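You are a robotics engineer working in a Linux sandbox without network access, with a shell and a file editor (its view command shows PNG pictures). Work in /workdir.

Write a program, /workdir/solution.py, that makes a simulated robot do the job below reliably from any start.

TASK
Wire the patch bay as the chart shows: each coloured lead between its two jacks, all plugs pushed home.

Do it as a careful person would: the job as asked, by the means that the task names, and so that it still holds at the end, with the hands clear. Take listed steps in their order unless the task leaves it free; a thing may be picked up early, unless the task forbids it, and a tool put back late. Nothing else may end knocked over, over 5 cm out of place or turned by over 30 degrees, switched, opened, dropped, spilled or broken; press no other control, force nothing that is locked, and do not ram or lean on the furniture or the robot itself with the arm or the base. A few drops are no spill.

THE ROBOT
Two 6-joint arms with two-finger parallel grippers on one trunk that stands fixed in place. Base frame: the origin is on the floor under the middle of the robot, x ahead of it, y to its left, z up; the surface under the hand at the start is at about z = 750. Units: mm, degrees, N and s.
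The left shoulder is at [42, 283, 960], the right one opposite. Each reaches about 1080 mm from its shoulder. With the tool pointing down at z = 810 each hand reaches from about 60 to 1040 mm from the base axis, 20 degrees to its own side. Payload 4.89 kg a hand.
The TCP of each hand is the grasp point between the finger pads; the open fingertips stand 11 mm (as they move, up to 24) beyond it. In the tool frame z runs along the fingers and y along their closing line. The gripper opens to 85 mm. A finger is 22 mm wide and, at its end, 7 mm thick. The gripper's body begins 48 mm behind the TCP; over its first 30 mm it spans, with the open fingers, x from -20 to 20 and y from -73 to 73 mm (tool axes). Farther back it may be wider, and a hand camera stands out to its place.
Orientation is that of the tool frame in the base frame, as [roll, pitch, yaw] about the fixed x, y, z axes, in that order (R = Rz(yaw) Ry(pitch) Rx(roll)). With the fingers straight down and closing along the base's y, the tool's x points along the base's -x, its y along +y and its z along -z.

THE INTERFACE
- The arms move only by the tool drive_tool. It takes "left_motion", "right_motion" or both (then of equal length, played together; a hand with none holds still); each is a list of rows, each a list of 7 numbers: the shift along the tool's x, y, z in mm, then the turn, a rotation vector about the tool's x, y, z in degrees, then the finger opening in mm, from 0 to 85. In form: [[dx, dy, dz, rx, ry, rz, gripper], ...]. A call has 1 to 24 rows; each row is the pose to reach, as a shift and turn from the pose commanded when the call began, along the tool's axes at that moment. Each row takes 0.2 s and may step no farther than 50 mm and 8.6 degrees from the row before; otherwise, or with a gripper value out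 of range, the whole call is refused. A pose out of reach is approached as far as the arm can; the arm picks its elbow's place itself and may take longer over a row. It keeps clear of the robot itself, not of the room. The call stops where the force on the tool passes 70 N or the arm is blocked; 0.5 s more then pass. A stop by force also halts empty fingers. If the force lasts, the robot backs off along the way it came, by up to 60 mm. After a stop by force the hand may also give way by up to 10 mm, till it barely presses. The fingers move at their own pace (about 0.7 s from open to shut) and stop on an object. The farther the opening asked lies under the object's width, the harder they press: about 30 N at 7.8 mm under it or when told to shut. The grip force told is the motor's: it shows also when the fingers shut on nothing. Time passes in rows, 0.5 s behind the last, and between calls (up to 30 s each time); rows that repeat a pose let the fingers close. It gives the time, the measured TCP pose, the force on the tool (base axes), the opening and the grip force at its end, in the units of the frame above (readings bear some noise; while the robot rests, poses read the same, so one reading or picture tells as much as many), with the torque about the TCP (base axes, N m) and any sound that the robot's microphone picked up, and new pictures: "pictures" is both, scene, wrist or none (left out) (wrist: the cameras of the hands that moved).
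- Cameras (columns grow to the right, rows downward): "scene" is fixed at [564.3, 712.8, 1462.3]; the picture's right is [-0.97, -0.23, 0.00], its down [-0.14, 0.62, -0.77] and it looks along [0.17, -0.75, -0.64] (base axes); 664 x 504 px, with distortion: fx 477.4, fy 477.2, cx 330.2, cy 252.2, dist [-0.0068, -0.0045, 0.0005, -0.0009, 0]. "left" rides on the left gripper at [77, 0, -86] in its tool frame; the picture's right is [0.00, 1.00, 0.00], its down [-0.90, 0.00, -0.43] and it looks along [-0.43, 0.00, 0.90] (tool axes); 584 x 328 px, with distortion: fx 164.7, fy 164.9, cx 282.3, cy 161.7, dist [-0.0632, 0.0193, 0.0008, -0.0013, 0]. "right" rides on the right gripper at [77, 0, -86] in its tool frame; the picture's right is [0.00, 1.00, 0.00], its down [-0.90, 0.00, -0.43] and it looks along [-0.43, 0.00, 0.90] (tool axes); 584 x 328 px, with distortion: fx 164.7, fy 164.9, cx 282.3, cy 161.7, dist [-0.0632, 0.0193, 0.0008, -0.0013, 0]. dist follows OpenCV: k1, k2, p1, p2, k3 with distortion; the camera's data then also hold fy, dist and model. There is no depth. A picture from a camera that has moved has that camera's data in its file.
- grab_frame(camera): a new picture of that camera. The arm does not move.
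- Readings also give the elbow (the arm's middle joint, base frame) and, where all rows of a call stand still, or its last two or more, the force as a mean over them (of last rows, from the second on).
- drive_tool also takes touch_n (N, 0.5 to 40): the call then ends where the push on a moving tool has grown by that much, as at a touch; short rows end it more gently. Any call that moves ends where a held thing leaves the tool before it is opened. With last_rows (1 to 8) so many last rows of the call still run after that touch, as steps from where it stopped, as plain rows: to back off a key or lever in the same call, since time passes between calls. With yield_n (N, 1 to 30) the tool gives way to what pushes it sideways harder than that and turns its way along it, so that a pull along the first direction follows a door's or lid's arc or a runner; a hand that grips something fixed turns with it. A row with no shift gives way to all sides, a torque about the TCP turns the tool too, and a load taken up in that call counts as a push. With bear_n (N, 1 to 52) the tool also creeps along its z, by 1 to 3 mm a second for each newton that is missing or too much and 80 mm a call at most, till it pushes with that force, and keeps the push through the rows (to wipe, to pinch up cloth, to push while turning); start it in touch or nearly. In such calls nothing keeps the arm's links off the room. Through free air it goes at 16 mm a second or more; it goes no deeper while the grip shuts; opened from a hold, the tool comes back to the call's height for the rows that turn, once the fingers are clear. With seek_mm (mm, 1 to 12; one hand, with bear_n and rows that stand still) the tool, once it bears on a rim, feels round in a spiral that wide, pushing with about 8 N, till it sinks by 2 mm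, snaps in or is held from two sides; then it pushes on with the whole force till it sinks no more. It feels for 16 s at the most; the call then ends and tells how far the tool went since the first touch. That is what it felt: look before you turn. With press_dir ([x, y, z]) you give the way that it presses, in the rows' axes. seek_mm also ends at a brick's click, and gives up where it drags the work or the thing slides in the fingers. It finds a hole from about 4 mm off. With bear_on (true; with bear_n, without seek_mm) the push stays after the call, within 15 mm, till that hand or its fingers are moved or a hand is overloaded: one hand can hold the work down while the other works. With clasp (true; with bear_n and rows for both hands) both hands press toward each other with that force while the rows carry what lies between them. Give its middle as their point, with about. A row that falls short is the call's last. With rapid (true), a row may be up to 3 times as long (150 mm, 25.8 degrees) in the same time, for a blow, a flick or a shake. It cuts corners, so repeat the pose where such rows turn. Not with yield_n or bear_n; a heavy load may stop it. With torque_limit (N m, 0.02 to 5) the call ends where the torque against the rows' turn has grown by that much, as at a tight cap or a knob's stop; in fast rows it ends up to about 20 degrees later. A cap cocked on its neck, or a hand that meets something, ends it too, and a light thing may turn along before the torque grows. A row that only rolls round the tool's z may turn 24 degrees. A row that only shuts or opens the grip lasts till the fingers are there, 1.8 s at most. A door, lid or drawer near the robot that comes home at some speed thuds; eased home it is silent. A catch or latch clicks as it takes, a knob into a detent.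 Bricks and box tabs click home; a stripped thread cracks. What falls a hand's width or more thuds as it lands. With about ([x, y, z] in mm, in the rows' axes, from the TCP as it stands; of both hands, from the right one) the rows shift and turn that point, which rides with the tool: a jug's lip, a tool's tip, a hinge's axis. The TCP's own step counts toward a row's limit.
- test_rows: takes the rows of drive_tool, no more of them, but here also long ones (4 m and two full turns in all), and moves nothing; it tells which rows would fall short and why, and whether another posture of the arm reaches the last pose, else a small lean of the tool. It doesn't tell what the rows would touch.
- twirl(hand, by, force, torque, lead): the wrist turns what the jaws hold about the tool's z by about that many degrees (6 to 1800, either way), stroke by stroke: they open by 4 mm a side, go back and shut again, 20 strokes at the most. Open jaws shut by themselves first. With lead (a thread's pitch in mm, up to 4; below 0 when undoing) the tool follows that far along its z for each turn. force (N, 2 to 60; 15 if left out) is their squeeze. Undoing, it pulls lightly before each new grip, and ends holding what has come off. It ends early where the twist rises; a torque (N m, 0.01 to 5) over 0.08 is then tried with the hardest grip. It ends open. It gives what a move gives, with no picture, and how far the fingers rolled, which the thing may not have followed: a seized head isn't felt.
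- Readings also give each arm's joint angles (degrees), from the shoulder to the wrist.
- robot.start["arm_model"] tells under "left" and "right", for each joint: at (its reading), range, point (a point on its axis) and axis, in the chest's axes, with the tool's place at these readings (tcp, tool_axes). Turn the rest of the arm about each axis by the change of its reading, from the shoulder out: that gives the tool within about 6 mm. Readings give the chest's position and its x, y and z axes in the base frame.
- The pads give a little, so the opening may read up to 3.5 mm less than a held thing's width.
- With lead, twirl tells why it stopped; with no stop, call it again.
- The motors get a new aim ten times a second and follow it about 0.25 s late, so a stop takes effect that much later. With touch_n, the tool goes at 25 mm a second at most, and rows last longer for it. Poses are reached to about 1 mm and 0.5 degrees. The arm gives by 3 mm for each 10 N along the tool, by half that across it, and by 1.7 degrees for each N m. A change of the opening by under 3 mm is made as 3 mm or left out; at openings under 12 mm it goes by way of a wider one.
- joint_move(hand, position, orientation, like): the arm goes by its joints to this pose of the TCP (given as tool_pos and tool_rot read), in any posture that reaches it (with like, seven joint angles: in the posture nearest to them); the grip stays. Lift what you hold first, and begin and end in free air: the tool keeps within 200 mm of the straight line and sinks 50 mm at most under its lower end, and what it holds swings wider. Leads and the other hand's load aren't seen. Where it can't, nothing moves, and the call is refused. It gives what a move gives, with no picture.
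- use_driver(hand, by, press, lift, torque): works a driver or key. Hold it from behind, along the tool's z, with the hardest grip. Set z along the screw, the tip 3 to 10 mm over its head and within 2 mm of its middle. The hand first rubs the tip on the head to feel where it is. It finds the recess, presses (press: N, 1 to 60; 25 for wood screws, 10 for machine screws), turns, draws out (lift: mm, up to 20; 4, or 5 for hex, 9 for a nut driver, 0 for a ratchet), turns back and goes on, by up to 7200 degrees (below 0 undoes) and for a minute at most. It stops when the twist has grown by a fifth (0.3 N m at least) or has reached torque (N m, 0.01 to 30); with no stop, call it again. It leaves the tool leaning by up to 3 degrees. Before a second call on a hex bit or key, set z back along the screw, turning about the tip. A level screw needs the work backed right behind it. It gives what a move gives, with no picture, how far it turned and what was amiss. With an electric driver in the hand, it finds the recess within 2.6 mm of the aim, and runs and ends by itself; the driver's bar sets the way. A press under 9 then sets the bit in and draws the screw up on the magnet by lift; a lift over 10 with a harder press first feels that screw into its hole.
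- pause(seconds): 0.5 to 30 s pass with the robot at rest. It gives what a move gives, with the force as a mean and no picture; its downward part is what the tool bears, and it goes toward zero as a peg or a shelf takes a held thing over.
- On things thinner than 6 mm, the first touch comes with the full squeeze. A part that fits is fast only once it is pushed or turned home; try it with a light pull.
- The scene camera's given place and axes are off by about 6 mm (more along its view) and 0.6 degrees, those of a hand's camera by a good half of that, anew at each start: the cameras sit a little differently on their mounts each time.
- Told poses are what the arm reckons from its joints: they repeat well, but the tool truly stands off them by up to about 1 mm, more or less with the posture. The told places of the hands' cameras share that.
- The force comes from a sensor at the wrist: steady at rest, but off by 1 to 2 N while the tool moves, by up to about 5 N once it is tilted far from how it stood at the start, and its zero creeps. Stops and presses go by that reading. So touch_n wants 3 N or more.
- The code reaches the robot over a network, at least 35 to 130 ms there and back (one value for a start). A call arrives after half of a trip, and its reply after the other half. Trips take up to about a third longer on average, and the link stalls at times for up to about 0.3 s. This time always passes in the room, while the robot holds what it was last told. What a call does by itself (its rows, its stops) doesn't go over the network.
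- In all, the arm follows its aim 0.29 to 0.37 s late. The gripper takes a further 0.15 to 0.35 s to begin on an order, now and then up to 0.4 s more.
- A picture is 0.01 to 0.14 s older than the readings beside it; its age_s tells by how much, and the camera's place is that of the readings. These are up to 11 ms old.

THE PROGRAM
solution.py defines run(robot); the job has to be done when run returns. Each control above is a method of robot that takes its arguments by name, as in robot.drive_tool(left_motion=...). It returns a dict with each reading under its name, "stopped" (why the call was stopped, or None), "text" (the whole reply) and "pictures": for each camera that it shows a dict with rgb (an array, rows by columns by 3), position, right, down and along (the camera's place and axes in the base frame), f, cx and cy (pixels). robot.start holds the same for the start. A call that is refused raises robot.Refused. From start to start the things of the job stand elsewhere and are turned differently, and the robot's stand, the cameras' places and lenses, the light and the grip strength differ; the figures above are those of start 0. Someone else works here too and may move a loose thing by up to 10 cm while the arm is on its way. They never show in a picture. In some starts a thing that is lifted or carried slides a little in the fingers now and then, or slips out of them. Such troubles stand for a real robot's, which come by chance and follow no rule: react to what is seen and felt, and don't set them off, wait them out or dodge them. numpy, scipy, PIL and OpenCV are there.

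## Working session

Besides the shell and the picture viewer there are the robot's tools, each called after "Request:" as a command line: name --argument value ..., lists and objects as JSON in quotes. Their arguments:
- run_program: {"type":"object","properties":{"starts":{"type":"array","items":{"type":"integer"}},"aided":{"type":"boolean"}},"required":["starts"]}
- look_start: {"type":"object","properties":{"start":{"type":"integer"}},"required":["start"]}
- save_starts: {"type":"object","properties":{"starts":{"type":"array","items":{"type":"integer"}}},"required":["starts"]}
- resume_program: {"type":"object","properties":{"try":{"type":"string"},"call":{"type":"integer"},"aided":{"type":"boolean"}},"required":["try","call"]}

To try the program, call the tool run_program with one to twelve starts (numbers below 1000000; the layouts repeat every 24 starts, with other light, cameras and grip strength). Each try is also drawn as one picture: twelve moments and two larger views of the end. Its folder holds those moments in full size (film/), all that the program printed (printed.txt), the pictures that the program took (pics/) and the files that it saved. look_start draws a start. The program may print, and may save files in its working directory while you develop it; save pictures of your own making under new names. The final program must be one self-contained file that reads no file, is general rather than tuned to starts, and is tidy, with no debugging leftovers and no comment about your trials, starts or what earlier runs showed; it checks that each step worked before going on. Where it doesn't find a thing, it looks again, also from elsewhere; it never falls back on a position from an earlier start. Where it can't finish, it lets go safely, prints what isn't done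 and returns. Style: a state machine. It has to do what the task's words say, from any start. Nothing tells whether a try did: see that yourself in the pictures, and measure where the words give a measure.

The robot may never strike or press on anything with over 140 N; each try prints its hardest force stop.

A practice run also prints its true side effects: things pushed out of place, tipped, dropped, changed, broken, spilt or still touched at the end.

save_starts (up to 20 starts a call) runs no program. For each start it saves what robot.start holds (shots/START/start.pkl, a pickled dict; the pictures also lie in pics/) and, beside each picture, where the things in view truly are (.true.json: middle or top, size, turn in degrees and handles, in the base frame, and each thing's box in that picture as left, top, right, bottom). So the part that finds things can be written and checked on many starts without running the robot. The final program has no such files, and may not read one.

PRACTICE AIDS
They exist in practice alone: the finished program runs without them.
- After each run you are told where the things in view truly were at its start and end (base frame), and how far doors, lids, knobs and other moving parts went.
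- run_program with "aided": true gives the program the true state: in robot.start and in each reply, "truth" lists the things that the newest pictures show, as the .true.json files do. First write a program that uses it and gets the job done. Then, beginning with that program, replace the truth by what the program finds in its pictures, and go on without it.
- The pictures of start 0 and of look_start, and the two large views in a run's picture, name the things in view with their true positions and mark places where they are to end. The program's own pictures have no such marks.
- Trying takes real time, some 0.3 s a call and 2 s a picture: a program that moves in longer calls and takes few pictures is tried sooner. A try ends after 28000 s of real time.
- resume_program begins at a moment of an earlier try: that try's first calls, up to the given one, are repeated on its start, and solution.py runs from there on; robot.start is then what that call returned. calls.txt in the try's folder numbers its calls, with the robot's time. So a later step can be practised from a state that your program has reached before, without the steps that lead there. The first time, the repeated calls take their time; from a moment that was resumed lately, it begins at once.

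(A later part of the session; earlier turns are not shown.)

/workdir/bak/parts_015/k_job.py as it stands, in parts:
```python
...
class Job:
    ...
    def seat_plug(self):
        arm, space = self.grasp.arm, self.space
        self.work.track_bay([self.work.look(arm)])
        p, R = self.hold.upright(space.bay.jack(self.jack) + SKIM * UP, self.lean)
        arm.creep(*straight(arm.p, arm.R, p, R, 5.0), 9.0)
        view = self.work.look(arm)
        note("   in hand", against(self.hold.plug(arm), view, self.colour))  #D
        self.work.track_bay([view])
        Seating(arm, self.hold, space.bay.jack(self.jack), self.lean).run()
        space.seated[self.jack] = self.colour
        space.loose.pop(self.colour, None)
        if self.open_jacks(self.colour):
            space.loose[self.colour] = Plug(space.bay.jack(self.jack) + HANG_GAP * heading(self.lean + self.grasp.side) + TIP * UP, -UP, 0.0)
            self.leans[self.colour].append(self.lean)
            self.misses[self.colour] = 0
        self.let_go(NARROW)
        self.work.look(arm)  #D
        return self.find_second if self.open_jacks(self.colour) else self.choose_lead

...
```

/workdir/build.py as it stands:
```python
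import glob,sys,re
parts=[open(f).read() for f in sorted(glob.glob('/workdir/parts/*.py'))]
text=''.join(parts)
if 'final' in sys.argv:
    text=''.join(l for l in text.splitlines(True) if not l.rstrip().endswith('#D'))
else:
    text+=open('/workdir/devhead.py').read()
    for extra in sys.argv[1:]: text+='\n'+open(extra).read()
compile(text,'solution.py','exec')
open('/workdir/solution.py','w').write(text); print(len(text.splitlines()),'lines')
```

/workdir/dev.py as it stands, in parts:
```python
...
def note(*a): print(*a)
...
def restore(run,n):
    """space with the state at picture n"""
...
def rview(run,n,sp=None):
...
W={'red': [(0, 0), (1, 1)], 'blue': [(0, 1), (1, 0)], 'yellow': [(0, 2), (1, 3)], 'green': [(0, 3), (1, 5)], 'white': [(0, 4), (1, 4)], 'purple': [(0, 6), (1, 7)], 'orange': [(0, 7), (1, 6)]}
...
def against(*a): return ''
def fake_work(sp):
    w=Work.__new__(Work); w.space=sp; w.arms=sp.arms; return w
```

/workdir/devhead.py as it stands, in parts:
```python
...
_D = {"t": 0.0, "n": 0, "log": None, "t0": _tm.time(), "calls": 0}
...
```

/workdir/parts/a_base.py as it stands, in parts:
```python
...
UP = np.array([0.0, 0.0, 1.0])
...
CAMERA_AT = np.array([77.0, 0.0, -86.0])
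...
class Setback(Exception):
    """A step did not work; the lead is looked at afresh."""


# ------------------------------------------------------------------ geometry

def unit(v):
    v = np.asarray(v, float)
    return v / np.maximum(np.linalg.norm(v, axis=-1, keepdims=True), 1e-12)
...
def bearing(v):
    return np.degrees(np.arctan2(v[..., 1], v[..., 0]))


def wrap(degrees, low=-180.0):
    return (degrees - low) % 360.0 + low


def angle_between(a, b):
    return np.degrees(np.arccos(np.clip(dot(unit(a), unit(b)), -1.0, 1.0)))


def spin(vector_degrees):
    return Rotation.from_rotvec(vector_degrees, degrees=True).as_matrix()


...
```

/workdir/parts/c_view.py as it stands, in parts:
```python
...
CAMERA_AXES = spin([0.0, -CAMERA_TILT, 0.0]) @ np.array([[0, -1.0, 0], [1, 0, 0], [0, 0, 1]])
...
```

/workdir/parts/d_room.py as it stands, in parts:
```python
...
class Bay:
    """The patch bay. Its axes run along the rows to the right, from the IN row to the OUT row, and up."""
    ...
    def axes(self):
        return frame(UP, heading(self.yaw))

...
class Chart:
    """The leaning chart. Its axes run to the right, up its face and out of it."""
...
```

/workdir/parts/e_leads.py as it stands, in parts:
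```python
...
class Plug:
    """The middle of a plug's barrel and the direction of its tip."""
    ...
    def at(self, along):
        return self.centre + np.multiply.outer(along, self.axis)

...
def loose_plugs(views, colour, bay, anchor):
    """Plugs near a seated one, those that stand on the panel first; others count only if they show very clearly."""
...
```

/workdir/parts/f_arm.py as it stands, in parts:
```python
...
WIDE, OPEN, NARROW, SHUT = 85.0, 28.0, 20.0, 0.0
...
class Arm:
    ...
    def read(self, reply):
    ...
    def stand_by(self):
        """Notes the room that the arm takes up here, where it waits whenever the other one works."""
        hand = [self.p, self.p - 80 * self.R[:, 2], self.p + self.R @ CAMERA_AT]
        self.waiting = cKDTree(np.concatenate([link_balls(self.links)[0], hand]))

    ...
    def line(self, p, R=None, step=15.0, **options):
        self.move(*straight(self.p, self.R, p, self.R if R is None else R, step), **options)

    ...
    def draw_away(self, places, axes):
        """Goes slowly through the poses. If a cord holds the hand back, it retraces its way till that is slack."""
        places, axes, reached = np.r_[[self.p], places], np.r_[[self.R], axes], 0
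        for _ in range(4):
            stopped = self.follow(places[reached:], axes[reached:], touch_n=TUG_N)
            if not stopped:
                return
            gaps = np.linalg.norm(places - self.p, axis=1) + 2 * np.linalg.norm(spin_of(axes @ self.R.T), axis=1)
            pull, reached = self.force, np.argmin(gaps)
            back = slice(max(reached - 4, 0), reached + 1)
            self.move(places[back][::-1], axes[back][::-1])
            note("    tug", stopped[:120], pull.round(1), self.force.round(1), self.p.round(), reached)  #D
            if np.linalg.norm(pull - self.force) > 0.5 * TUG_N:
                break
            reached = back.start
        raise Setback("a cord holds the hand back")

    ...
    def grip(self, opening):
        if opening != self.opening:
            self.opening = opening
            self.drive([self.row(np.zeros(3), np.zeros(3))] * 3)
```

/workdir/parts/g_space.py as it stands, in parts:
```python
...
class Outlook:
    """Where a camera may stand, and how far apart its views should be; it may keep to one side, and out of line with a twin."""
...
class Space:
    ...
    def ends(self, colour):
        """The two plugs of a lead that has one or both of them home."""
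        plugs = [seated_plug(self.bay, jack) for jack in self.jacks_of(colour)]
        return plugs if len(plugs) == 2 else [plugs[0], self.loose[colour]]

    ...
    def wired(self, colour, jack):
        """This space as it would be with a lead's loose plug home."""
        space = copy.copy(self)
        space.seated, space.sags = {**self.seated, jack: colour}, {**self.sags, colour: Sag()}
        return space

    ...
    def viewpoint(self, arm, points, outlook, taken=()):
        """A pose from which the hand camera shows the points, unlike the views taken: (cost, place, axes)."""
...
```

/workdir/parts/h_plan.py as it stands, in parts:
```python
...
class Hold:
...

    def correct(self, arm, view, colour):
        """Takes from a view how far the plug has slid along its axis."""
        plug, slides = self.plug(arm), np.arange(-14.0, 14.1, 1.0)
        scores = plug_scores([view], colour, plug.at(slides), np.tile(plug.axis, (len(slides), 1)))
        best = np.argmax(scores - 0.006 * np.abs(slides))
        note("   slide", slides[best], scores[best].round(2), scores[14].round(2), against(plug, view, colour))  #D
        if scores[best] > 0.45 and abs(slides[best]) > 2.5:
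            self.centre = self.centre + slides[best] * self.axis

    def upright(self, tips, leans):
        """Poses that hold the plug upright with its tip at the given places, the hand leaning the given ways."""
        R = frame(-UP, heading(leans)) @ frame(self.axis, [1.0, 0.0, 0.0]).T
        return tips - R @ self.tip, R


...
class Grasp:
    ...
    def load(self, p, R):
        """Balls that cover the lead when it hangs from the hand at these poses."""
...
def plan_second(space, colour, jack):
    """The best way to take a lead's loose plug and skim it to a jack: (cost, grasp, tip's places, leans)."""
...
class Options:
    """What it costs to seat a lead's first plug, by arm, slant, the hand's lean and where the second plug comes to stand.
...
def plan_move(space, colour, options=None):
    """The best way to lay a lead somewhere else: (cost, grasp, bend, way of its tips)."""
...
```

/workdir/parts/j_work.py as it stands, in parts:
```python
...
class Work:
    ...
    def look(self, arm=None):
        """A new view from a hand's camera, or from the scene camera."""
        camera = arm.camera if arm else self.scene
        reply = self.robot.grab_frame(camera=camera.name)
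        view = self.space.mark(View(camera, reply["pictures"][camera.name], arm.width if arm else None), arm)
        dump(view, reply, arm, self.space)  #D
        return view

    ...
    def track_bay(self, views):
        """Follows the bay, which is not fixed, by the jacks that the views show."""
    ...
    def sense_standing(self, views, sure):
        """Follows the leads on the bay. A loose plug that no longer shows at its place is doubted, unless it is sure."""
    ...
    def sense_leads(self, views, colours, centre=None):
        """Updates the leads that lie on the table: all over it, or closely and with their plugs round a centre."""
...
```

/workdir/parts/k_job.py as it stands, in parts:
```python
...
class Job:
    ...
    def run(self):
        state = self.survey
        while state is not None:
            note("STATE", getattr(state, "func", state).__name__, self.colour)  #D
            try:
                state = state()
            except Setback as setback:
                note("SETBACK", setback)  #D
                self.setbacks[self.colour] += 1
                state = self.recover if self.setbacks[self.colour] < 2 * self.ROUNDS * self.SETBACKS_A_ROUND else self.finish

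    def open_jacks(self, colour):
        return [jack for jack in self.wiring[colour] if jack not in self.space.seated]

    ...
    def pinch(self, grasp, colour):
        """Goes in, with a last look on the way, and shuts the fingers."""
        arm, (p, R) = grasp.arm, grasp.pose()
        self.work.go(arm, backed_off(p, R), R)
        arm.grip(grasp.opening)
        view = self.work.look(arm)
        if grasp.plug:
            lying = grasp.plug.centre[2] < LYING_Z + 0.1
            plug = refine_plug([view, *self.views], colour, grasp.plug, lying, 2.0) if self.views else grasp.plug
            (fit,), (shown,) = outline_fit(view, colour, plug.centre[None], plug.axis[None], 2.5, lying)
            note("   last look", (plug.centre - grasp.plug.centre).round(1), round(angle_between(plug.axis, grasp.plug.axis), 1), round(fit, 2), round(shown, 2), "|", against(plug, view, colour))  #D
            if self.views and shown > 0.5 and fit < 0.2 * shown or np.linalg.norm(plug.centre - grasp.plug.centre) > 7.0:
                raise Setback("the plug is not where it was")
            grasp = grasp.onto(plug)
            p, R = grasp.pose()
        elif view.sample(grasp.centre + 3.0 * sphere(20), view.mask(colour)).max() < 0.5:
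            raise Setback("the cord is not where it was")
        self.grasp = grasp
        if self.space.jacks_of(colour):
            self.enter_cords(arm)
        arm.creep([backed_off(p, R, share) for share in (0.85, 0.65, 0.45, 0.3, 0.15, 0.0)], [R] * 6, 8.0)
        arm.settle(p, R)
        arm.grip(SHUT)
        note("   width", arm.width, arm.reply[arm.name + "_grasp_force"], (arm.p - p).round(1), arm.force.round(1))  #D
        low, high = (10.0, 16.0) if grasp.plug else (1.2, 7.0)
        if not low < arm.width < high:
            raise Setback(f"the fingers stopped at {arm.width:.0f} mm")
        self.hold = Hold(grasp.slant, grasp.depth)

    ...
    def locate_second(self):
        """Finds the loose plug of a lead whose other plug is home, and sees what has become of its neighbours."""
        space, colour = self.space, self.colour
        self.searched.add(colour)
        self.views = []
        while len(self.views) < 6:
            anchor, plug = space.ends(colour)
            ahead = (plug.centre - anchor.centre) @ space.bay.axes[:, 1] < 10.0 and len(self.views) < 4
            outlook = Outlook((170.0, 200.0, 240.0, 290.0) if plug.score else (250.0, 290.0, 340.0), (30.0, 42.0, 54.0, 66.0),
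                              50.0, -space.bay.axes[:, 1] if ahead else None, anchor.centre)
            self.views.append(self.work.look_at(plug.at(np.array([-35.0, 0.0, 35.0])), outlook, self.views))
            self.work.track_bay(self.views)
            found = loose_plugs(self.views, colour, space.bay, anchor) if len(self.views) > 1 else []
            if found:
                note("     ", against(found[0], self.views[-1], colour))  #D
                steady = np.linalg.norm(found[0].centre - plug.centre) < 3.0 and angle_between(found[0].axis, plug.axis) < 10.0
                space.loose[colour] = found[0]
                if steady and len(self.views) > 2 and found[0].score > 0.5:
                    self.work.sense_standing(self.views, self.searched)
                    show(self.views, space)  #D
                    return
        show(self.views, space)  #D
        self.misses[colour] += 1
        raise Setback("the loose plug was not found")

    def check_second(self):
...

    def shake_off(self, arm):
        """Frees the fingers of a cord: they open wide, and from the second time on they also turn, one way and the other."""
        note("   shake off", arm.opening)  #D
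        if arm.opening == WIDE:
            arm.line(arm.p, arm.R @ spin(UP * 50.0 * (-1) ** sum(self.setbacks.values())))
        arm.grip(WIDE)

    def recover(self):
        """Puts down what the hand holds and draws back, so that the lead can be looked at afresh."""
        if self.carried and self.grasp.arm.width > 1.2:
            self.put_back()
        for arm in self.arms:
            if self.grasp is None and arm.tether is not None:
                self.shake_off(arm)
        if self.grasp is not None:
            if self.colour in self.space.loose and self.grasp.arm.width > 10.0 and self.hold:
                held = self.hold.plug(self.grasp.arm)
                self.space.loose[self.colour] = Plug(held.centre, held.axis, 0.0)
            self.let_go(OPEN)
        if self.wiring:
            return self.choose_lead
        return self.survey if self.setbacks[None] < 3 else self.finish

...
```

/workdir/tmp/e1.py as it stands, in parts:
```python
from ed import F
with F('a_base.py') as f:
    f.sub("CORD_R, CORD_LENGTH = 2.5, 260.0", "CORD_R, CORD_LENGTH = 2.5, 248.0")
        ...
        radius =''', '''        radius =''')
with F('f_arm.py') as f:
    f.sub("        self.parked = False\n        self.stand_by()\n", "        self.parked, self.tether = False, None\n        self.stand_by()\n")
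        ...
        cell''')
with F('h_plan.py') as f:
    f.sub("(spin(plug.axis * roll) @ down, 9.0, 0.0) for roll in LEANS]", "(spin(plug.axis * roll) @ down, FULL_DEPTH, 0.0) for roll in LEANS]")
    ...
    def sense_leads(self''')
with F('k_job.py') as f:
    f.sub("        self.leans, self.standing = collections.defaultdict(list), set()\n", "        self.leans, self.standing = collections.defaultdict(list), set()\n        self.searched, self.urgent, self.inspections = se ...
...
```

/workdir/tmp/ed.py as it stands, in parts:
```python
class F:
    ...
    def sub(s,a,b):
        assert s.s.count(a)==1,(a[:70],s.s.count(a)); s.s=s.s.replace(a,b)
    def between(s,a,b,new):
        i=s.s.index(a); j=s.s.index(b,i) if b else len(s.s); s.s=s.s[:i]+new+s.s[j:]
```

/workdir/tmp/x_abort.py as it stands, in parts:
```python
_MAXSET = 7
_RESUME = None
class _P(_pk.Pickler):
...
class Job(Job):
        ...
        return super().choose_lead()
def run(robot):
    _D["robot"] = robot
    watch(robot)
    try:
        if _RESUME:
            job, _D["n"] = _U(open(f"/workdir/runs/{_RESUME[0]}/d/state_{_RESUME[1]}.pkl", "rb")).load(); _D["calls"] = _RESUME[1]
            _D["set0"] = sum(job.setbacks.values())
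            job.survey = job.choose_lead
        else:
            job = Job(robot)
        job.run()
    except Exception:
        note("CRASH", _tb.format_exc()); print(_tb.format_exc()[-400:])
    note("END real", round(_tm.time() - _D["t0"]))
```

View /workdir/tmp/v.png

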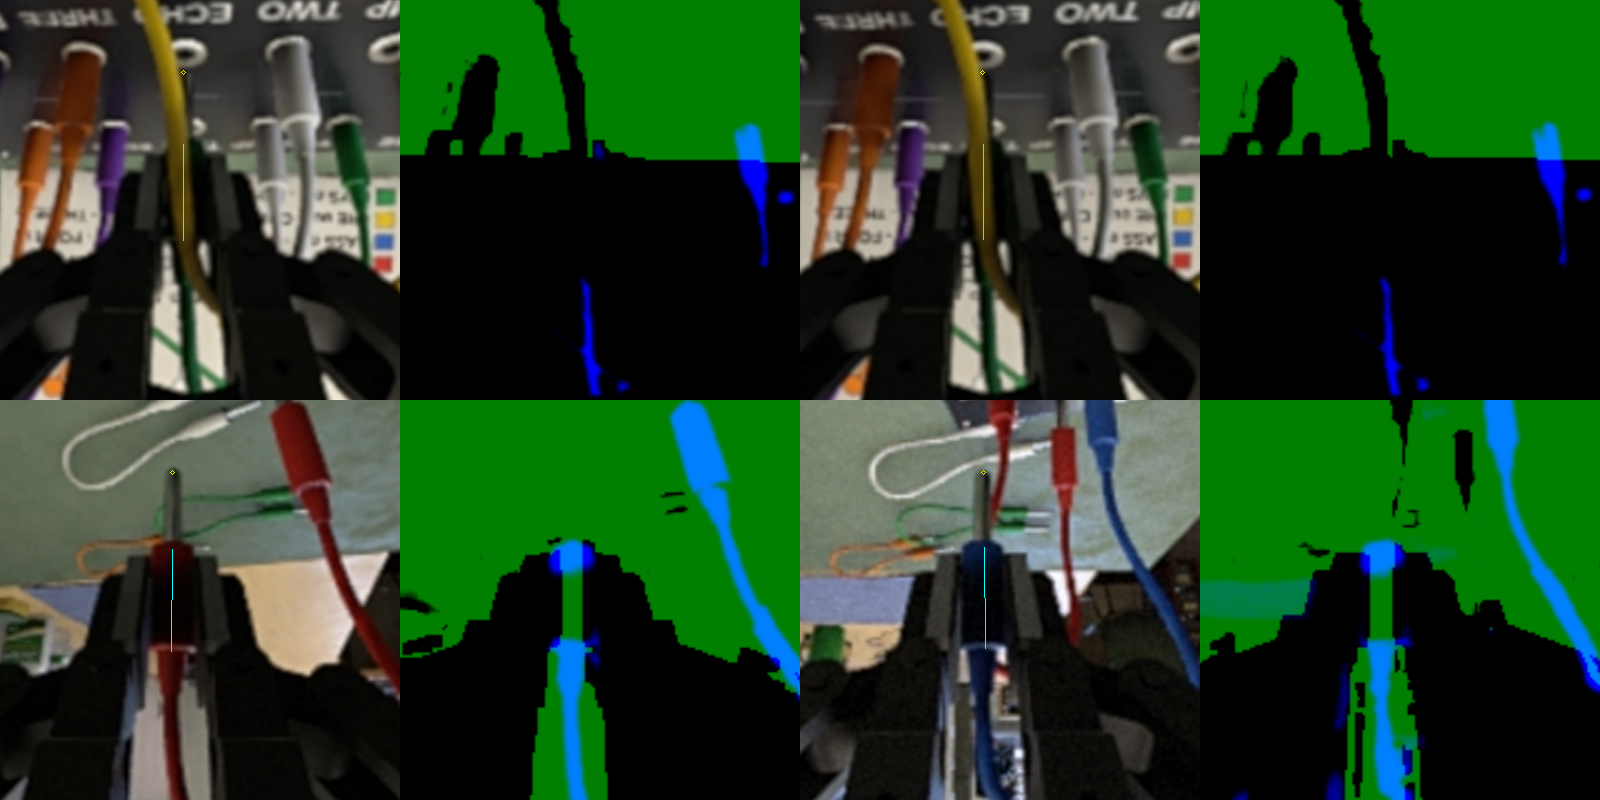

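```bash
cd /workdir/tmp; cat > e2.py <<'EOF'
from ed import F
with F('h_plan.py') as f:
    f.between("    def correct(self, arm, view, colour):", "    def upright(self, tips, leans):", "")
with F('a_base.py') as f:
    f.sub('''afresh."""

''', '''afresh."""


class Snag(Setback):
    """A cord holds the hand back."""

''')
with F('f_arm.py') as f:
    f.sub('raise Setback("a cord holds the hand back")', 'raise Snag("a cord holds the hand back")')
with F('k_job.py') as f:
    f.sub('''        view = self.work.look(arm)
        self.work.track_bay([view])
        self.hold.correct(arm, view, colour)
''', '''        self.work.track_bay([self.work.look(arm)])
''')
    f.sub('''        for arm in self.arms:
            if self.grasp is None and arm.tether is not None:
                self.shake_off(arm)
''', '')
    f.between("    def shake_off(self, arm):", "    def recover(self):", '''    def shake_off(self):
        """Frees the fingers of a cord: they open wide, and from the second time on they also turn, one way and the other."""
        arm = next(arm for arm in self.arms if arm.tether is not None)
        if arm.opening == WIDE:
            arm.line(arm.p, arm.R @ spin(UP * 50.0 * (-1) ** sum(self.setbacks.values())))
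        arm.grip(WIDE)
        return self.choose_lead

''')
    f.between("            except Setback as setback:\n                note(", "    def open_jacks", '''            except Exception as setback:
                note("SETBACK", setback if isinstance(setback, Setback) else "BUG " + _tb.format_exc())  #D
                self.setbacks[self.colour] += 1
                if self.setbacks[self.colour] >= 2 * self.ROUNDS * self.SETBACKS_A_ROUND:
                    state = self.finish
                else:
                    state = self.shake_off if isinstance(setback, Snag) and self.grasp is None else self.recover

''')
    f.sub('''        self.misses[colour] += 1
        raise Setback("the loose plug was not found")''', '''        self.misses[colour] += 1
        space.loose[colour].score = 0.0
        raise Setback("the loose plug was not found")''')
EOF
python3 e2.py; cd ..; cat > tmp/b5.py <<'EOF'
from dev import *
exec('def _truth'+open('/workdir/devhead.py').read().split('def _truth')[1].split('def dump')[0])
run='015_start11'; sp=restore(run,169); vs=[rview(run,n,sp) for n in (165,166,167,168)]; w=fake_work(sp)
t=time.time(); w.sense_standing(vs,{'green'}); print(time.time()-t,{c:(round(p.score,2)) for c,p in sp.loose.items()},{c:round(s.doubt,1) for c,s in sp.sags.items()})
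f=loose_plugs(vs,'yellow',sp.bay,sp.ends('yellow')[0]); sp.loose['yellow']=f[0]; print(against(f[0],vs[-1],'yellow')); w.sense_standing(vs,{'green','yellow'})
def ps(sp,c):
    t=time.time(); cost,g,tips,leans=plan_second(sp,c,W[c][1]); print(c,round(cost,1),g and (g.arm.name,g.slant,round(g.cost,1),wrap(leans-sp.bay.yaw).round()),round(time.time()-t,1))
ps(sp,'green'); ps(sp,'yellow'); ps(sp.wired('yellow',W['yellow'][1]),'green')
a,p=sp.ends('green'); tk=[]
class V:
    def __init__(s,p,R): s.p=p+R@CAMERA_AT; s.R=R@CAMERA_AXES
    def pose(s): return s.p,s.R
for k in range(4):
    c,pp,R=sp.viewpoint(sp.arms[1],p.at(np.array([-35.,0,35])),Outlook((170.0, 200.0, 240.0, 290.0),(30.0, 42.0, 54.0, 66.0),50.,-sp.bay.axes[:,1],a.centre),tk); tk.append(V(pp,R))
    d=(tk[-1].p-p.centre)@sp.bay.axes; print(round(c,1),round(bearing(d)),round(90-angle_between(d,UP)),round(np.linalg.norm(d)))
for run,n,cols in (('015_start4',40,['yellow','green','white','purple','orange']),('015_start10',142,['orange'])):
    sp=restore(run,n); sp.lying={}; w=fake_work(sp); w.sense_leads([rview(run,n,sp)],cols); print({c:(l.middle.round(),len(l.beads)) for c,l in sp.lying.items()})
run='015_start9'; n=max(int(f[-7:-4]) for f in glob.glob(f'/workdir/runs/{run}/d/[0-9]*.pkl'))
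sp=restore('015_start0',12); print([(c,len(l.plugs)) for c,l in sp.lying.items()])
for c in ('white','green','orange'):
    sp=restore('015_start5',[int(l.split(' p')[1].split(']')[0]) for l in open('/workdir/runs/015_start5/log.txt') if f'STATE move_lead {c}' in l][0]+1)
    cost,g,b,wy=plan_move(sp,c,Options(sp,c,W[c][0],[])); print(c,round(cost,1),g.plug,round(g.length),round(g.cost,1),g.centre.round())
EOF
./py tmp/b5.py
```

```text
   standing red 0.29 [1.  6.2 2.6] absence 0.15 
   standing blue 0.78 [ 0.  -0.9  0.4] absence 0.0 
   standing yellow -0.03 [-8.2  6.7  0.7] absence 0.68 
0.5674252510070801 {'red': 1.0, 'blue': 0.78, 'yellow': 0.0, 'green': 1.0} {'orange': 3.0, 'purple': 10.0, 'green': 3.0, 'yellow': 5.9, 'white': 3.0, 'blue': 3.0, 'red': 10.0}
   second [[-9.0, -99.0, -0.0, 0.72, [0.35, -0.62]]]
TRUE along 5.0 off [5.2 1.7 2.8] ang 61.4
   standing red 0.29 [1.  6.2 2.6] absence 0.15 
   standing blue 0.78 [ 0.  0. -0.] absence 0.0 
green 11.0 ('right', 45.0, 4.0, array([-64., -79., -79., -79., -79., -79., -79., -79., -79., -94., -94.])) 1.1
yellow 2.2 ('left', 45.0, 1.0, array([-79., -94., -94., -94.])) 0.7
green 34.0 ('left', 45.0, 6.2, array([-124., -139., -139., -139., -139., -124., -124., -109., -109., -109.,  -94.,  -94.])) 0.9
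5.5 -49 42 290
7.7 -89 30 240
10.9 -49 66 290
12.3 -129 30 290
{'yellow': (array([ 881., -416.,  757.]), 29), 'green': (array([867., 309., 757.]), 38), 'purple': (array([ 629., -361.,  757.]), 30), 'orange': (array([906., 364., 757.]), 32), 'white': (array([798., 223., 757.]), 39)}
{'orange': (array([938., 352., 757.]), 30)}
[]
white 3.7 <dev.Plug object at 0x7f8d6d4aeb70> 207 0.2 [853. 170. 757.]
green 3.6 <dev.Plug object at 0x7f8d6d4af890> 207 0.2 [848. 284. 757.]
orange 12.8 <dev.Plug object at 0x7f8d6d4ad430> 207 0.2 [978. 364. 757.]
```

```bash
cd /workdir; python3 - <<'EOF'
s=open('tmp/x_abort.py').read()
s=s.replace("_MAXSET = 7","_MAXSET = 9")
s=s.replace('''        if _RESUME:
''','''        if _RESUME and robot.start.get("time_s", 0) > 1 and _RESUME[2:]:
            job = _from_dump(robot, *_RESUME)
        elif _RESUME and robot.start.get("time_s", 0) > 1:
''')
s=s.replace('''def run(robot):''','''def _from_dump(robot, run, call, n):
    class Fake: start = _pk.load(open(f"/workdir/shots/{int(run.split('start')[1]) % 24}/start.pkl", "rb"))
    job = Job(Fake); job.work.robot = robot; sp = job.space; _D["calls"] = call; _D["n"] = n
    ds = [_pk.load(open(f"/workdir/runs/{run}/d/{k:03d}.pkl", "rb")) for k in range(1, n + 1)]; d = ds[-1]
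    for cam in [job.work.scene] + [a.camera for a in job.arms]:
        e = [e for e in ds if e["cam"] == cam.name][-1]; cam.mount, cam.gain, cam.mat_level, cam.mat_share = e["mount"], e["gain"], e["mat_level"], 2.0
    vars(sp.table).update(d["table"]); sp.bay = Bay(*d["bay"]); sp.chart = Chart(*d["chart"]); sp.seated = d["seated"]
    sp.loose = {c: Plug(*v) for c, v in d["loose"].items()}; job.standing = set(sp.loose)
    job.wiring = {'red': [(0, 0), (1, 1)], 'blue': [(0, 1), (1, 0)], 'yellow': [(0, 2), (1, 3)], 'green': [(0, 3), (1, 5)], 'white': [(0, 4), (1, 4)], 'purple': [(0, 6), (1, 7)], 'orange': [(0, 7), (1, 6)]}
    for c in job.wiring: job.leans[c].append(sp.bay.yaw - 35)
    r = robot.pause(seconds=0.5)
    for a in job.arms:
        a.robot = robot; a.read(r); a.opening = 20.0 if a.width < 24 else 28.0
        if a.name == d["cam"]: a.tether = a.p
        else: a.stand_by(); a.parked = True
    job.survey = job.choose_lead
    return job
def run(robot):''').replace("_RESUME = None","_RESUME = ('015_start11', 774, 172)")
open('tmp/x_abort.py','w').write(s)
EOF
python3 build.py tmp/x_abort.py
```

```text
2578 lines
```

Request:
run_program --starts '[1,2,3,7,8,13,15,17,19,20,23,12]' --aided true

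```text
start 1: the program ran to its end; ended at 1483 s after 612 calls; force stops 0; side effects: none; picture: runs/016_start1/film.png
truly, at the start (base frame, mm): red lead middle [651.0, 119.0, 762.0]; red plug middle [690.0, 203.0, 757.0], turned 144.0 degrees; red plug middle [722.0, 180.0, 757.0], turned 144.0 degrees; blue lead middle [916.0, -446.0, 754.0]; blue plug middle [1007.0, -470.0, 757.0], turned 59.0 degrees; blue plug middle [989.0, -506.0, 757.0], turned 64.0 degrees; yellow lead middle [807.0, -459.0, 762.0]; yellow plug middle [897.0, -435.0, 757.0], turned 117.0 degrees; yellow plug middle [900.0, -475.0, 757.0], turned 85.0 degrees; green lead middle [919.0, 322.0, 762.0]; green plug middle [837.0, 286.0, 757.0], turned -77.0 degrees; green plug middle [828.0, 298.0, 757.0], turned -63.0 degrees; white lead middle [895.0, 188.0, 762.0]; white plug middle [803.0, 191.0, 757.0], turned -103.0 degrees; white plug middle [811.0, 230.0, 757.0], turned -103.0 degrees; purple lead middle [671.0, -344.0, 762.0]
truly, at the end (base frame, mm): red lead middle [919.0, 62.0, 910.0]; red plug middle [926.0, 50.0, 809.0], turned 49.0 degrees; red plug middle [891.0, 69.0, 836.0], turned 50.0 degrees; blue lead middle [905.0, 22.0, 913.0]; blue plug middle [921.0, 10.0, 809.0], turned 85.0 degrees; blue plug middle [872.0, 26.0, 838.0], turned 71.0 degrees; yellow lead middle [914.0, -12.0, 910.0]; yellow plug middle [916.0, -29.0, 809.0], turned 31.0 degrees; yellow plug middle [887.0, 0.0, 835.0], turned 29.0 degrees; green lead middle [684.0, 141.0, 756.0]; green plug middle [671.0, 236.0, 757.0], turned 5.0 degrees; green plug middle [724.0, 223.0, 757.0], turned -16.0 degrees; white lead middle [910.0, -94.0, 910.0]; white plug middle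 [906.0, -109.0, 809.0], turned 1.0 degrees; white plug middle [892.0, -69.0, 836.0], turned 1.0 degrees; purple lead middle [671.0, -344.0, 762.0]

start 2: the program ran to its end; ended at 344 s after 138 calls; force stops 0; side effects: none; picture: runs/016_start2/film.png
truly, at the start (base frame, mm): red lead middle [660.0, 152.0, 762.0]; red plug middle [641.0, 243.0, 757.0], turned 180.0 degrees; red plug middle [681.0, 244.0, 757.0], turned 180.0 degrees; blue lead middle [836.0, -457.0, 762.0]; blue plug middle [928.0, -450.0, 757.0], turned 82.0 degrees; blue plug middle [923.0, -490.0, 757.0], turned 82.0 degrees; yellow lead middle [834.0, -360.0, 755.0]; yellow plug middle [928.0, -365.0, 757.0], turned 73.0 degrees; yellow plug middle [919.0, -405.0, 757.0], turned 74.0 degrees; green lead middle [805.0, 350.0, 760.0]; green plug middle [713.0, 370.0, 757.0], turned -114.0 degrees; green plug middle [731.0, 411.0, 759.0], turned -126.0 degrees; white lead middle [943.0, 185.0, 762.0]; white plug middle [851.0, 203.0, 757.0], turned -112.0 degrees; white plug middle [865.0, 240.0, 757.0], turned -112.0 degrees; purple lead middle [724.0, -364.0, 762.0]
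truly, at the end (base frame, mm): red lead middle [660.0, 152.0, 762.0]; red plug middle [641.0, 243.0, 757.0], turned 180.0 degrees; red plug middle [681.0, 244.0, 757.0], turned 180.0 degrees; blue lead middle [836.0, -457.0, 762.0]; blue plug middle [928.0, -450.0, 757.0], turned 82.0 degrees; blue plug middle [923.0, -490.0, 757.0], turned 82.0 degrees; yellow lead middle [834.0, -360.0, 755.0]; yellow plug middle [928.0, -365.0, 757.0], turned 73.0 degrees; yellow plug middle [919.0, -405.0, 757.0], turned 74.0 degrees; green lead middle [805.0, 350.0, 760.0]; green plug middle [713.0, 370.0, 757.0], turned -114.0 degrees; green plug middle [731.0, 411.0, 759.0], turned -126.0 degrees; white lead middle [943.0, 185.0, 762.0]; white plug middle [851.0, 203.0, 757.0], turned -112.0 degrees; white plug middle [865.0, 240.0, 757.0], turned -112.0 degrees; purple lead middle [724.0, -364.0, 762.0]

start 3: the program ran to its end; ended at 1415 s after 674 calls; force stops 0; side effects: none; picture: runs/016_start3/film.png
truly, at the start (base frame, mm): red lead middle [279.0, 574.0, 762.0]; red plug middle [228.0, 651.0, 757.0], turned -158.0 degrees; red plug middle [265.0, 666.0, 757.0], turned -157.0 degrees; blue lead middle [921.0, 194.0, 762.0]; blue plug middle [945.0, 284.0, 757.0], turned 153.0 degrees; blue plug middle [981.0, 266.0, 757.0], turned 153.0 degrees; yellow lead middle [810.0, 245.0, 762.0]; yellow plug middle [863.0, 320.0, 757.0], turned 133.0 degrees; yellow plug middle [891.0, 292.0, 757.0], turned 133.0 degrees; green lead middle [375.0, 872.0, 762.0]; green plug middle [322.0, 796.0, 757.0], turned -46.0 degrees; green plug middle [294.0, 824.0, 757.0], turned -46.0 degrees; white lead middle [398.0, 815.0, 761.0]; white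 plug middle [377.0, 724.0, 757.0], turned -23.0 degrees; white plug middle [340.0, 739.0, 757.0], turned -23.0 degrees; purple lead middle [798.0, 309.0, 762.0]
truly, at the end (base frame, mm): red lead middle [567.0, 687.0, 913.0]; red plug middle [540.0, 666.0, 839.0], turned -88.0 degrees; red plug middle [582.0, 681.0, 810.0], turned -83.0 degrees; blue lead middle [592.0, 655.0, 910.0]; blue plug middle [607.0, 649.0, 809.0], turned 92.0 degrees; blue plug middle [566.0, 639.0, 836.0], turned 91.0 degrees; yellow lead middle [619.0, 630.0, 911.0]; yellow plug middle [632.0, 618.0, 811.0], turned 74.0 degrees; yellow plug middle [590.0, 618.0, 835.0], turned 63.0 degrees; green lead middle [642.0, 593.0, 911.0]; green plug middle [657.0, 587.0, 810.0], turned 95.0 degrees; green plug middle [614.0, 575.0, 836.0], turned 92.0 degrees; white lead middle [672.0, 569.0, 910.0]; white plug middle [682.0, 556.0, 810.0], turned 66.0 degrees; white plug middle [643.0, 567.0, 835.0], turned 57.0 degrees; purple lead middle [719.0, 506.0, 910.0]

start 7: the program ran to its end; ended at 1746 s after 767 calls; force stops 0; side effects: none; picture: runs/016_start7/film.png
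truly, at the start (base frame, mm): red lead middle [750.0, 134.0, 762.0]; red plug middle [713.0, 219.0, 757.0], turned -168.0 degrees; red plug middle [752.0, 228.0, 757.0], turned -167.0 degrees; blue lead middle [910.0, -480.0, 755.0]; blue plug middle [986.0, -425.0, 757.0], turned 112.0 degrees; blue plug middle [1004.0, -462.0, 757.0], turned 113.0 degrees; yellow lead middle [828.0, -504.0, 760.0]; yellow plug middle [915.0, -537.0, 757.0], turned 62.0 degrees; yellow plug middle [885.0, -583.0, 759.0], turned 37.0 degrees; green lead middle [938.0, 305.0, 763.0]; green plug middle [843.0, 286.0, 757.0], turned -91.0 degrees; green plug middle [855.0, 357.0, 757.0], turned -106.0 degrees; white lead middle [911.0, 194.0, 762.0]; white plug middle [819.0, 182.0, 757.0], turned -94.0 degrees; white plug middle [821.0, 222.0, 757.0], turned -93.0 degrees; purple lead middle [679.0, -302.0, 762.0]
truly, at the end (base frame, mm): red lead middle [871.0, 79.0, 910.0]; red plug middle [883.0, 69.0, 810.0], turned 79.0 degrees; red plug middle [843.0, 69.0, 836.0], turned 69.0 degrees; blue lead middle [867.0, 51.0, 911.0]; blue plug middle [891.0, 30.0, 809.0], turned 86.0 degrees; blue plug middle [835.0, 52.0, 837.0], turned 61.0 degrees; yellow lead middle [894.0, 9.0, 909.0]; yellow plug middle [900.0, -9.0, 809.0], turned 44.0 degrees; yellow plug middle [861.0, 14.0, 834.0], turned 34.0 degrees; green lead middle [895.0, -38.0, 911.0]; green plug middle [908.0, -48.0, 809.0], turned 73.0 degrees; green plug middle [866.0, -43.0, 836.0], turned 71.0 degrees; white lead middle [902.0, -76.0, 910.0]; white plug middle [916.0, -87.0, 809.0], turned 77.0 degrees; white plug middle [873.0, -85.0, 836.0], turned 74.0 degrees; purple lead middle [921.0, -150.0, 911.0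]

start 8: the program ran to its end; ended at 890 s after 402 calls; force stops 0; side effects: none; picture: runs/016_start8/film.png
truly, at the start (base frame, mm): red lead middle [596.0, 72.0, 762.0]; red plug middle [609.0, 164.0, 757.0], turned 161.0 degrees; red plug middle [647.0, 152.0, 757.0], turned 161.0 degrees; blue lead middle [868.0, -486.0, 762.0]; blue plug middle [952.0, -524.0, 757.0], turned 55.0 degrees; blue plug middle [930.0, -557.0, 757.0], turned 55.0 degrees; yellow lead middle [879.0, -455.0, 761.0]; yellow plug middle [961.0, -411.0, 757.0], turned 107.0 degrees; yellow plug middle [973.0, -449.0, 757.0], turned 108.0 degrees; green lead middle [882.0, 303.0, 762.0]; green plug middle [790.0, 285.0, 757.0], turned -91.0 degrees; green plug middle [790.0, 325.0, 757.0], turned -91.0 degrees; white lead middle [944.0, 237.0, 762.0]; white plug middle [881.0, 168.0, 757.0], turned -54.0 degrees; white plug middle [857.0, 201.0, 757.0], turned -54.0 degrees; purple lead middle [700.0, -352.0, 762.0]
truly, at the end (base frame, mm): red lead middle [908.0, 48.0, 908.0]; red plug middle [911.0, 28.0, 810.0], turned 50.0 degrees; red plug middle [878.0, 48.0, 833.0], turned 34.0 degrees; blue lead middle [870.0, 37.0, 862.0]; blue plug middle [900.0, -11.0, 810.0], turned 80.0 degrees; blue plug middle [802.0, -21.0, 811.0], turned -24.0 degrees; yellow lead middle [912.0, -240.0, 757.0]; yellow plug middle [938.0, -325.0, 757.0], turned 13.0 degrees; yellow plug middle [962.0, -312.0, 761.0], turned 27.0 degrees; green lead middle [875.0, -71.0, 911.0]; green plug middle [876.0, -87.0, 809.0], turned 30.0 degrees; green plug middle [848.0, -52.0, 836.0], turned 27.0 degrees; white lead middle [866.0, -109.0, 911.0]; white plug middle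 [864.0, -125.0, 810.0], turned 13.0 degrees; white plug middle [845.0, -87.0, 836.0], turned 9.0 degrees; purple lead middle [700.0, -353.0, 762.0]

start 13: the program ran to its end; ended at 824 s after 380 calls; force stops 6, the hardest at 103 N; side effects: patch chart is still touched; picture: runs/016_start13/film.png
truly, at the start (base frame, mm): red lead middle [680.0, 76.0, 762.0]; red plug middle [675.0, 169.0, 757.0], turned 171.0 degrees; red plug middle [715.0, 163.0, 757.0], turned 171.0 degrees; blue lead middle [732.0, -495.0, 758.0]; blue plug middle [829.0, -499.0, 762.0], turned 70.0 degrees; blue plug middle [801.0, -566.0, 760.0], turned 43.0 degrees; yellow lead middle [843.0, -509.0, 755.0]; yellow plug middle [925.0, -463.0, 757.0], turned -66.0 degrees; yellow plug middle [937.0, -501.0, 757.0], turned -64.0 degrees; green lead middle [932.0, 303.0, 762.0]; green plug middle [840.0, 285.0, 757.0], turned -91.0 degrees; green plug middle [840.0, 325.0, 757.0], turned -91.0 degrees; white lead middle [1019.0, 115.0, 758.0]; white plug middle [931.0, 147.0, 757.0], turned -125.0 degrees; white plug middle [951.0, 181.0, 757.0], turned -94.0 degrees; purple lead middle [797.0, -322.0, 762.0]
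truly, at the end (base frame, mm): red lead middle [864.0, 25.0, 908.0]; red plug middle [874.0, 45.0, 809.0], turned 51.0 degrees; red plug middle [811.0, 41.0, 837.0], turned 77.0 degrees; blue lead middle [856.0, 41.0, 890.0]; blue plug middle [882.0, 6.0, 809.0], turned 46.0 degrees; blue plug middle [778.0, 32.0, 812.0], turned 19.0 degrees; yellow lead middle [869.0, -21.0, 914.0]; yellow plug middle [889.0, -34.0, 810.0], turned 73.0 degrees; yellow plug middle [840.0, -13.0, 838.0], turned 65.0 degrees; green lead middle [887.0, -57.0, 910.0]; green plug middle [897.0, -73.0, 809.0], turned 56.0 degrees; green plug middle [858.0, -57.0, 835.0], turned 54.0 degrees; white lead middle [651.0, 23.0, 919.0]; white plug middle [728.0, 91.0, 859.0], turned 109.0 degrees; white plug middle [596.0, -61.0, 872.0], turned -87.0 degrees; purple lead middle [797.0, -322.0, 762.0]

start 15: the program ran to its end; ended at 2346 s after 1166 calls; force stops 0; side effects: none; picture: runs/016_start15/film.png
truly, at the start (base frame, mm): red lead middle [691.0, 167.0, 754.0]; red plug middle [683.0, 260.0, 757.0], turned 172.0 degrees; red plug middle [723.0, 256.0, 757.0], turned 174.0 degrees; blue lead middle [696.0, -539.0, 761.0]; blue plug middle [786.0, -517.0, 757.0], turned 97.0 degrees; blue plug middle [789.0, -557.0, 757.0], turned 93.0 degrees; yellow lead middle [796.0, -515.0, 757.0]; yellow plug middle [876.0, -465.0, 757.0], turned 109.0 degrees; yellow plug middle [890.0, -502.0, 757.0], turned 110.0 degrees; green lead middle [882.0, 302.0, 762.0]; green plug middle [790.0, 285.0, 757.0], turned -91.0 degrees; green plug middle [790.0, 325.0, 757.0], turned -91.0 degrees; white lead middle [827.0, 105.0, 758.0]; white plug middle [739.0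, 139.0, 757.0], turned -130.0 degrees; white plug middle [761.0, 173.0, 757.0], turned -123.0 degrees; purple lead middle [622.0, -376.0, 762.0]
truly, at the end (base frame, mm): red lead middle [840.0, 9.0, 900.0]; red plug middle [869.0, 29.0, 810.0], turned 71.0 degrees; red plug middle [802.0, -5.0, 809.0], turned 60.0 degrees; blue lead middle [834.0, 11.0, 901.0]; blue plug middle [866.0, -11.0, 810.0], turned 42.0 degrees; blue plug middle [806.0, 35.0, 810.0], turned 15.0 degrees; yellow lead middle [826.0, -47.0, 893.0]; yellow plug middle [862.0, -51.0, 810.0], turned 49.0 degrees; yellow plug middle [795.0, -85.0, 810.0], turned -46.0 degrees; green lead middle [829.0, -131.0, 899.0]; green plug middle [859.0, -91.0, 809.0], turned 23.0 degrees; green plug middle [788.0, -164.0, 810.0], turned 12.0 degrees; white lead middle [822.0, -126.0, 901.0]; white plug middle [855.0, -130.0, 809.0], turned 34.0 degrees; white plug middle [792.0, -125.0, 809.0], turned 22.0 degrees; purple lead middle [818.0, -236.0, 899.0]

start 17: the program ran to its end; ended at 2415 s after 1204 calls; force stops 0; side effects: none; picture: runs/016_start17/film.png
truly, at the start (base frame, mm): red lead middle [631.0, 42.0, 762.0]; red plug middle [621.0, 134.0, 757.0], turned 174.0 degrees; red plug middle [660.0, 131.0, 757.0], turned 174.0 degrees; blue lead middle [733.0, -641.0, 762.0]; blue plug middle [802.0, -579.0, 757.0], turned 120.0 degrees; blue plug middle [823.0, -613.0, 757.0], turned 120.0 degrees; yellow lead middle [807.0, -496.0, 762.0]; yellow plug middle [899.0, -487.0, 757.0], turned 84.0 degrees; yellow plug middle [896.0, -527.0, 757.0], turned 85.0 degrees; green lead middle [882.0, 252.0, 762.0]; green plug middle [790.0, 235.0, 757.0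], turned -91.0 degrees; green plug middle [790.0, 275.0, 757.0], turned -91.0 degrees; white lead middle [866.0, 116.0, 758.0]; white plug middle [775.0, 143.0, 757.0], turned -122.0 degrees; white plug middle [794.0, 178.0, 757.0], turned -119.0 degrees; purple lead middle [792.0, -433.0, 762.0]
truly, at the end (base frame, mm): red lead middle [880.0, 31.0, 900.0]; red plug middle [919.0, 35.0, 809.0], turned 50.0 degrees; red plug middle [846.0, 14.0, 810.0], turned 137.0 degrees; blue lead middle [881.0, 14.0, 897.0]; blue plug middle [908.0, -4.0, 810.0], turned 43.0 degrees; blue plug middle [858.0, 52.0, 809.0], turned 15.0 degrees; yellow lead middle [865.0, -57.0, 900.0]; yellow plug middle [897.0, -42.0, 809.0], turned 31.0 degrees; yellow plug middle [824.0, -63.0, 809.0], turned 60.0 degrees; green lead middle [848.0, -115.0, 899.0]; green plug middle [886.0, -81.0, 809.0], turned 26.0 degrees; green plug middle [802.0, -140.0, 810.0], turned 14.0 degrees; white lead middle [842.0, -108.0, 902.0]; white plug middle [874.0, -119.0, 810.0], turned 34.0 degrees; white plug middle [813.0, -101.0, 809.0], turned 15.0 degrees; purple lead middle [815.0, -208.0, 901.0]

start 19: the program ran to its end; ended at 2502 s after 1199 calls; force stops 0; side effects: none; picture: runs/016_start19/film.png
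truly, at the start (base frame, mm): red lead middle [654.0, 38.0, 762.0]; red plug middle [641.0, 130.0, 757.0], turned 176.0 degrees; red plug middle [681.0, 128.0, 757.0], turned 176.0 degrees; blue lead middle [882.0, -628.0, 762.0]; blue plug middle [960.0, -577.0, 757.0], turned 111.0 degrees; blue plug middle [975.0, -614.0, 757.0], turned 111.0 degrees; yellow lead middle [850.0, -519.0, 762.0]; yellow plug middle [937.0, -485.0, 757.0], turned 100.0 degrees; yellow plug middle [945.0, -524.0, 757.0], turned 100.0 degrees; green lead middle [882.0, 252.0, 762.0]; green plug middle [790.0, 235.0, 757.0], turned -91.0 degrees; green plug middle [790.0, 275.0, 757.0], turned -91.0 degrees; white lead middle [943.0, 215.0, 762.0]; white plug middle [875.0, 151.0, 757.0], turned -58.0 degrees; white plug middle [853.0, 184.0, 757.0], turned -58.0 degrees; purple lead middle [613.0, -395.0, 762.0]
truly, at the end (base frame, mm): red lead middle [827.0, 68.0, 909.0]; red plug middle [832.0, 50.0, 810.0], turned 48.0 degrees; red plug middle [794.0, 67.0, 834.0], turned 32.0 degrees; blue lead middle [792.0, 40.0, 860.0]; blue plug middle [840.0, 11.0, 809.0], turned 71.0 degrees; blue plug middle [765.0, -42.0, 810.0], turned 3.0 degrees; yellow lead middle [810.0, -39.0, 893.0]; yellow plug middle [849.0, -29.0, 809.0], turned 63.0 degrees; yellow plug middle [796.0, -81.0, 809.0], turned 8.0 degrees; green lead middle [831.0, -111.0, 898.0]; green plug middle [858.0, -68.0, 809.0], turned 75.0 degrees; green plug middle [814.0, -159.0, 809.0], turned 28.0 degrees; white lead middle [839.0, -118.0, 901.0]; white plug middle [867.0, -107.0, 810.0], turned 49.0 degrees; white plug middle [805.0, -121.0, 809.0], turned 48.0 degrees; purple lead middle [857.0, -211.0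, 901.0]

start 20: the program ran to its end; ended at 2534 s after 1260 calls; force stops 0; side effects: none; picture: runs/016_start20/film.png
truly, at the start (base frame, mm): red lead middle [724.0, 232.0, 762.0]; red plug middle [668.0, 306.0, 757.0], turned -154.0 degrees; red plug middle [704.0, 324.0, 757.0], turned -154.0 degrees; blue lead middle [892.0, -543.0, 762.0]; blue plug middle [979.0, -511.0, 757.0], turned 97.0 degrees; blue plug middle [985.0, -551.0, 757.0], turned 98.0 degrees; yellow lead middle [887.0, -391.0, 754.0]; yellow plug middle [980.0, -412.0, 757.0], turned 60.0 degrees; yellow plug middle [962.0, -447.0, 757.0], turned 60.0 degrees; green lead middle [932.0, 302.0, 762.0]; green plug middle [840.0, 285.0, 757.0], turned -91.0 degrees; green plug middle [840.0, 325.0, 757.0], turned -91.0 degrees; white lead middle [914.0, 208.0, 762.0]; white plug middle [853.0, 138.0, 757.0], turned -53.0 degrees; white plug middle [828.0, 169.0, 757.0], turned -53.0 degrees; purple lead middle [804.0, -331.0, 762.0]
truly, at the end (base frame, mm): red lead middle [817.0, -24.0, 899.0]; red plug middle [850.0, -12.0, 809.0], turned 41.0 degrees; red plug middle [775.0, -20.0, 809.0], turned 71.0 degrees; blue lead middle [810.0, -21.0, 898.0]; blue plug middle [833.0, -48.0, 809.0], turned 28.0 degrees; blue plug middle [793.0, 15.0, 809.0], turned 48.0 degrees; yellow lead middle [782.0, -69.0, 894.0]; yellow plug middle [815.0, -85.0, 810.0], turned 60.0 degrees; yellow plug middle [741.0, -92.0, 809.0], turned -55.0 degrees; green lead middle [753.0, -142.0, 899.0]; green plug middle [798.0, -121.0, 809.0], turned 29.0 degrees; green plug middle [706.0, -164.0, 809.0], turned 7.0 degrees; white lead middle [714.0, -152.0, 877.0]; white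 plug middle [781.0, -157.0, 809.0], turned 6.0 degrees; white plug middle [650.0, -159.0, 780.0], turned 26.0 degrees; purple lead middle [710.0, -241.0, 900.0]

start 23: the program ran to its end; ended at 918 s after 421 calls; force stops 0; side effects: none; picture: runs/016_start23/film.png
truly, at the start (base frame, mm): red lead middle [714.0, 207.0, 762.0]; red plug middle [668.0, 288.0, 757.0], turned -161.0 degrees; red plug middle [705.0, 301.0, 757.0], turned -161.0 degrees; blue lead middle [662.0, -425.0, 762.0]; blue plug middle [748.0, -458.0, 757.0], turned 58.0 degrees; blue plug middle [728.0, -492.0, 757.0], turned 58.0 degrees; yellow lead middle [775.0, -403.0, 762.0]; yellow plug middle [867.0, -417.0, 757.0], turned 70.0 degrees; yellow plug middle [853.0, -455.0, 757.0], turned 70.0 degrees; green lead middle [884.0, 347.0, 762.0]; green plug middle [790.0, 335.0, 757.0], turned -97.0 degrees; green plug middle [799.0, 398.0, 757.0], turned -103.0 degrees; white lead middle [923.0, 280.0, 762.0]; white plug middle [833.0, 257.0, 757.0], turned -87.0 degrees; white plug middle [830.0, 297.0, 757.0], turned -87.0 degrees; purple lead middle [753.0, -271.0, 762.0]
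truly, at the end (base frame, mm): red lead middle [883.0, 163.0, 910.0]; red plug middle [894.0, 152.0, 809.0], turned 66.0 degrees; red plug middle [855.0, 159.0, 836.0], turned 67.0 degrees; blue lead middle [891.0, 124.0, 911.0]; blue plug middle [898.0, 112.0, 810.0], turned 45.0 degrees; blue plug middle [865.0, 134.0, 836.0], turned 50.0 degrees; yellow lead middle [895.0, 87.0, 911.0]; yellow plug middle [902.0, 72.0, 810.0], turned 39.0 degrees; yellow plug middle [869.0, 98.0, 836.0], turned 43.0 degrees; green lead middle [901.0, 48.0, 910.0]; green plug middle [905.0, 33.0, 809.0], turned 45.0 degrees; green plug middle [869.0, 57.0, 836.0], turned 43.0 degrees; white lead middle [904.0, 8.0, 911.0]; white plug middle [909.0, -7.0, 809.0], turned 38.0 degrees; white plug middle [873.0, 20.0, 836.0], turned 36.0 degrees; purple lead middle [753.0, -271.0, 762.0]

start 12: the program ran to its end; ended at 1798 s after 862 calls; force stops 0; side effects: none; picture: runs/016_start12/film.png
truly, at the start (base frame, mm): red lead middle [622.0, 89.0, 762.0]; red plug middle [645.0, 179.0, 757.0], turned 154.0 degrees; red plug middle [681.0, 162.0, 757.0], turned 154.0 degrees; blue lead middle [847.0, -494.0, 762.0]; blue plug middle [940.0, -487.0, 757.0], turned 83.0 degrees; blue plug middle [936.0, -526.0, 757.0], turned 83.0 degrees; yellow lead middle [655.0, -484.0, 762.0]; yellow plug middle [748.0, -483.0, 757.0], turned 79.0 degrees; yellow plug middle [741.0, -522.0, 757.0], turned 79.0 degrees; green lead middle [790.0, 276.0, 762.0]; green plug middle [699.0, 261.0, 757.0], turned -92.0 degrees; green plug middle [699.0, 301.0, 757.0], turned -92.0 degrees; white lead middle [964.0, 157.0, 762.0]; white plug middle [874.0, 136.0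, 757.0], turned -88.0 degrees; white plug middle [872.0, 176.0, 757.0], turned -88.0 degrees; purple lead middle [698.0, -344.0, 762.0]
truly, at the end (base frame, mm): red lead middle [916.0, 41.0, 909.0]; red plug middle [923.0, 27.0, 809.0], turned 48.0 degrees; red plug middle [888.0, 43.0, 835.0], turned 50.0 degrees; blue lead middle [910.0, 4.0, 910.0]; blue plug middle [916.0, -12.0, 810.0], turned 37.0 degrees; blue plug middle [885.0, 12.0, 835.0], turned 39.0 degrees; yellow lead middle [915.0, -40.0, 909.0]; yellow plug middle [909.0, -52.0, 809.0], turned 8.0 degrees; yellow plug middle [898.0, -21.0, 835.0], turned 19.0 degrees; green lead middle [908.0, -74.0, 909.0]; green plug middle [902.0, -91.0, 809.0], turned 10.0 degrees; green plug middle [882.0, -52.0, 834.0], turned 8.0 degrees; white lead middle [905.0, -115.0, 910.0]; white plug middle [895.0, -130.0, 810.0], turned -11.0 degrees; white plug middle [889.0, -86.0, 835.0], turned -19.0 degrees; purple lead middle [883.0, -193.0, 909.0]
```

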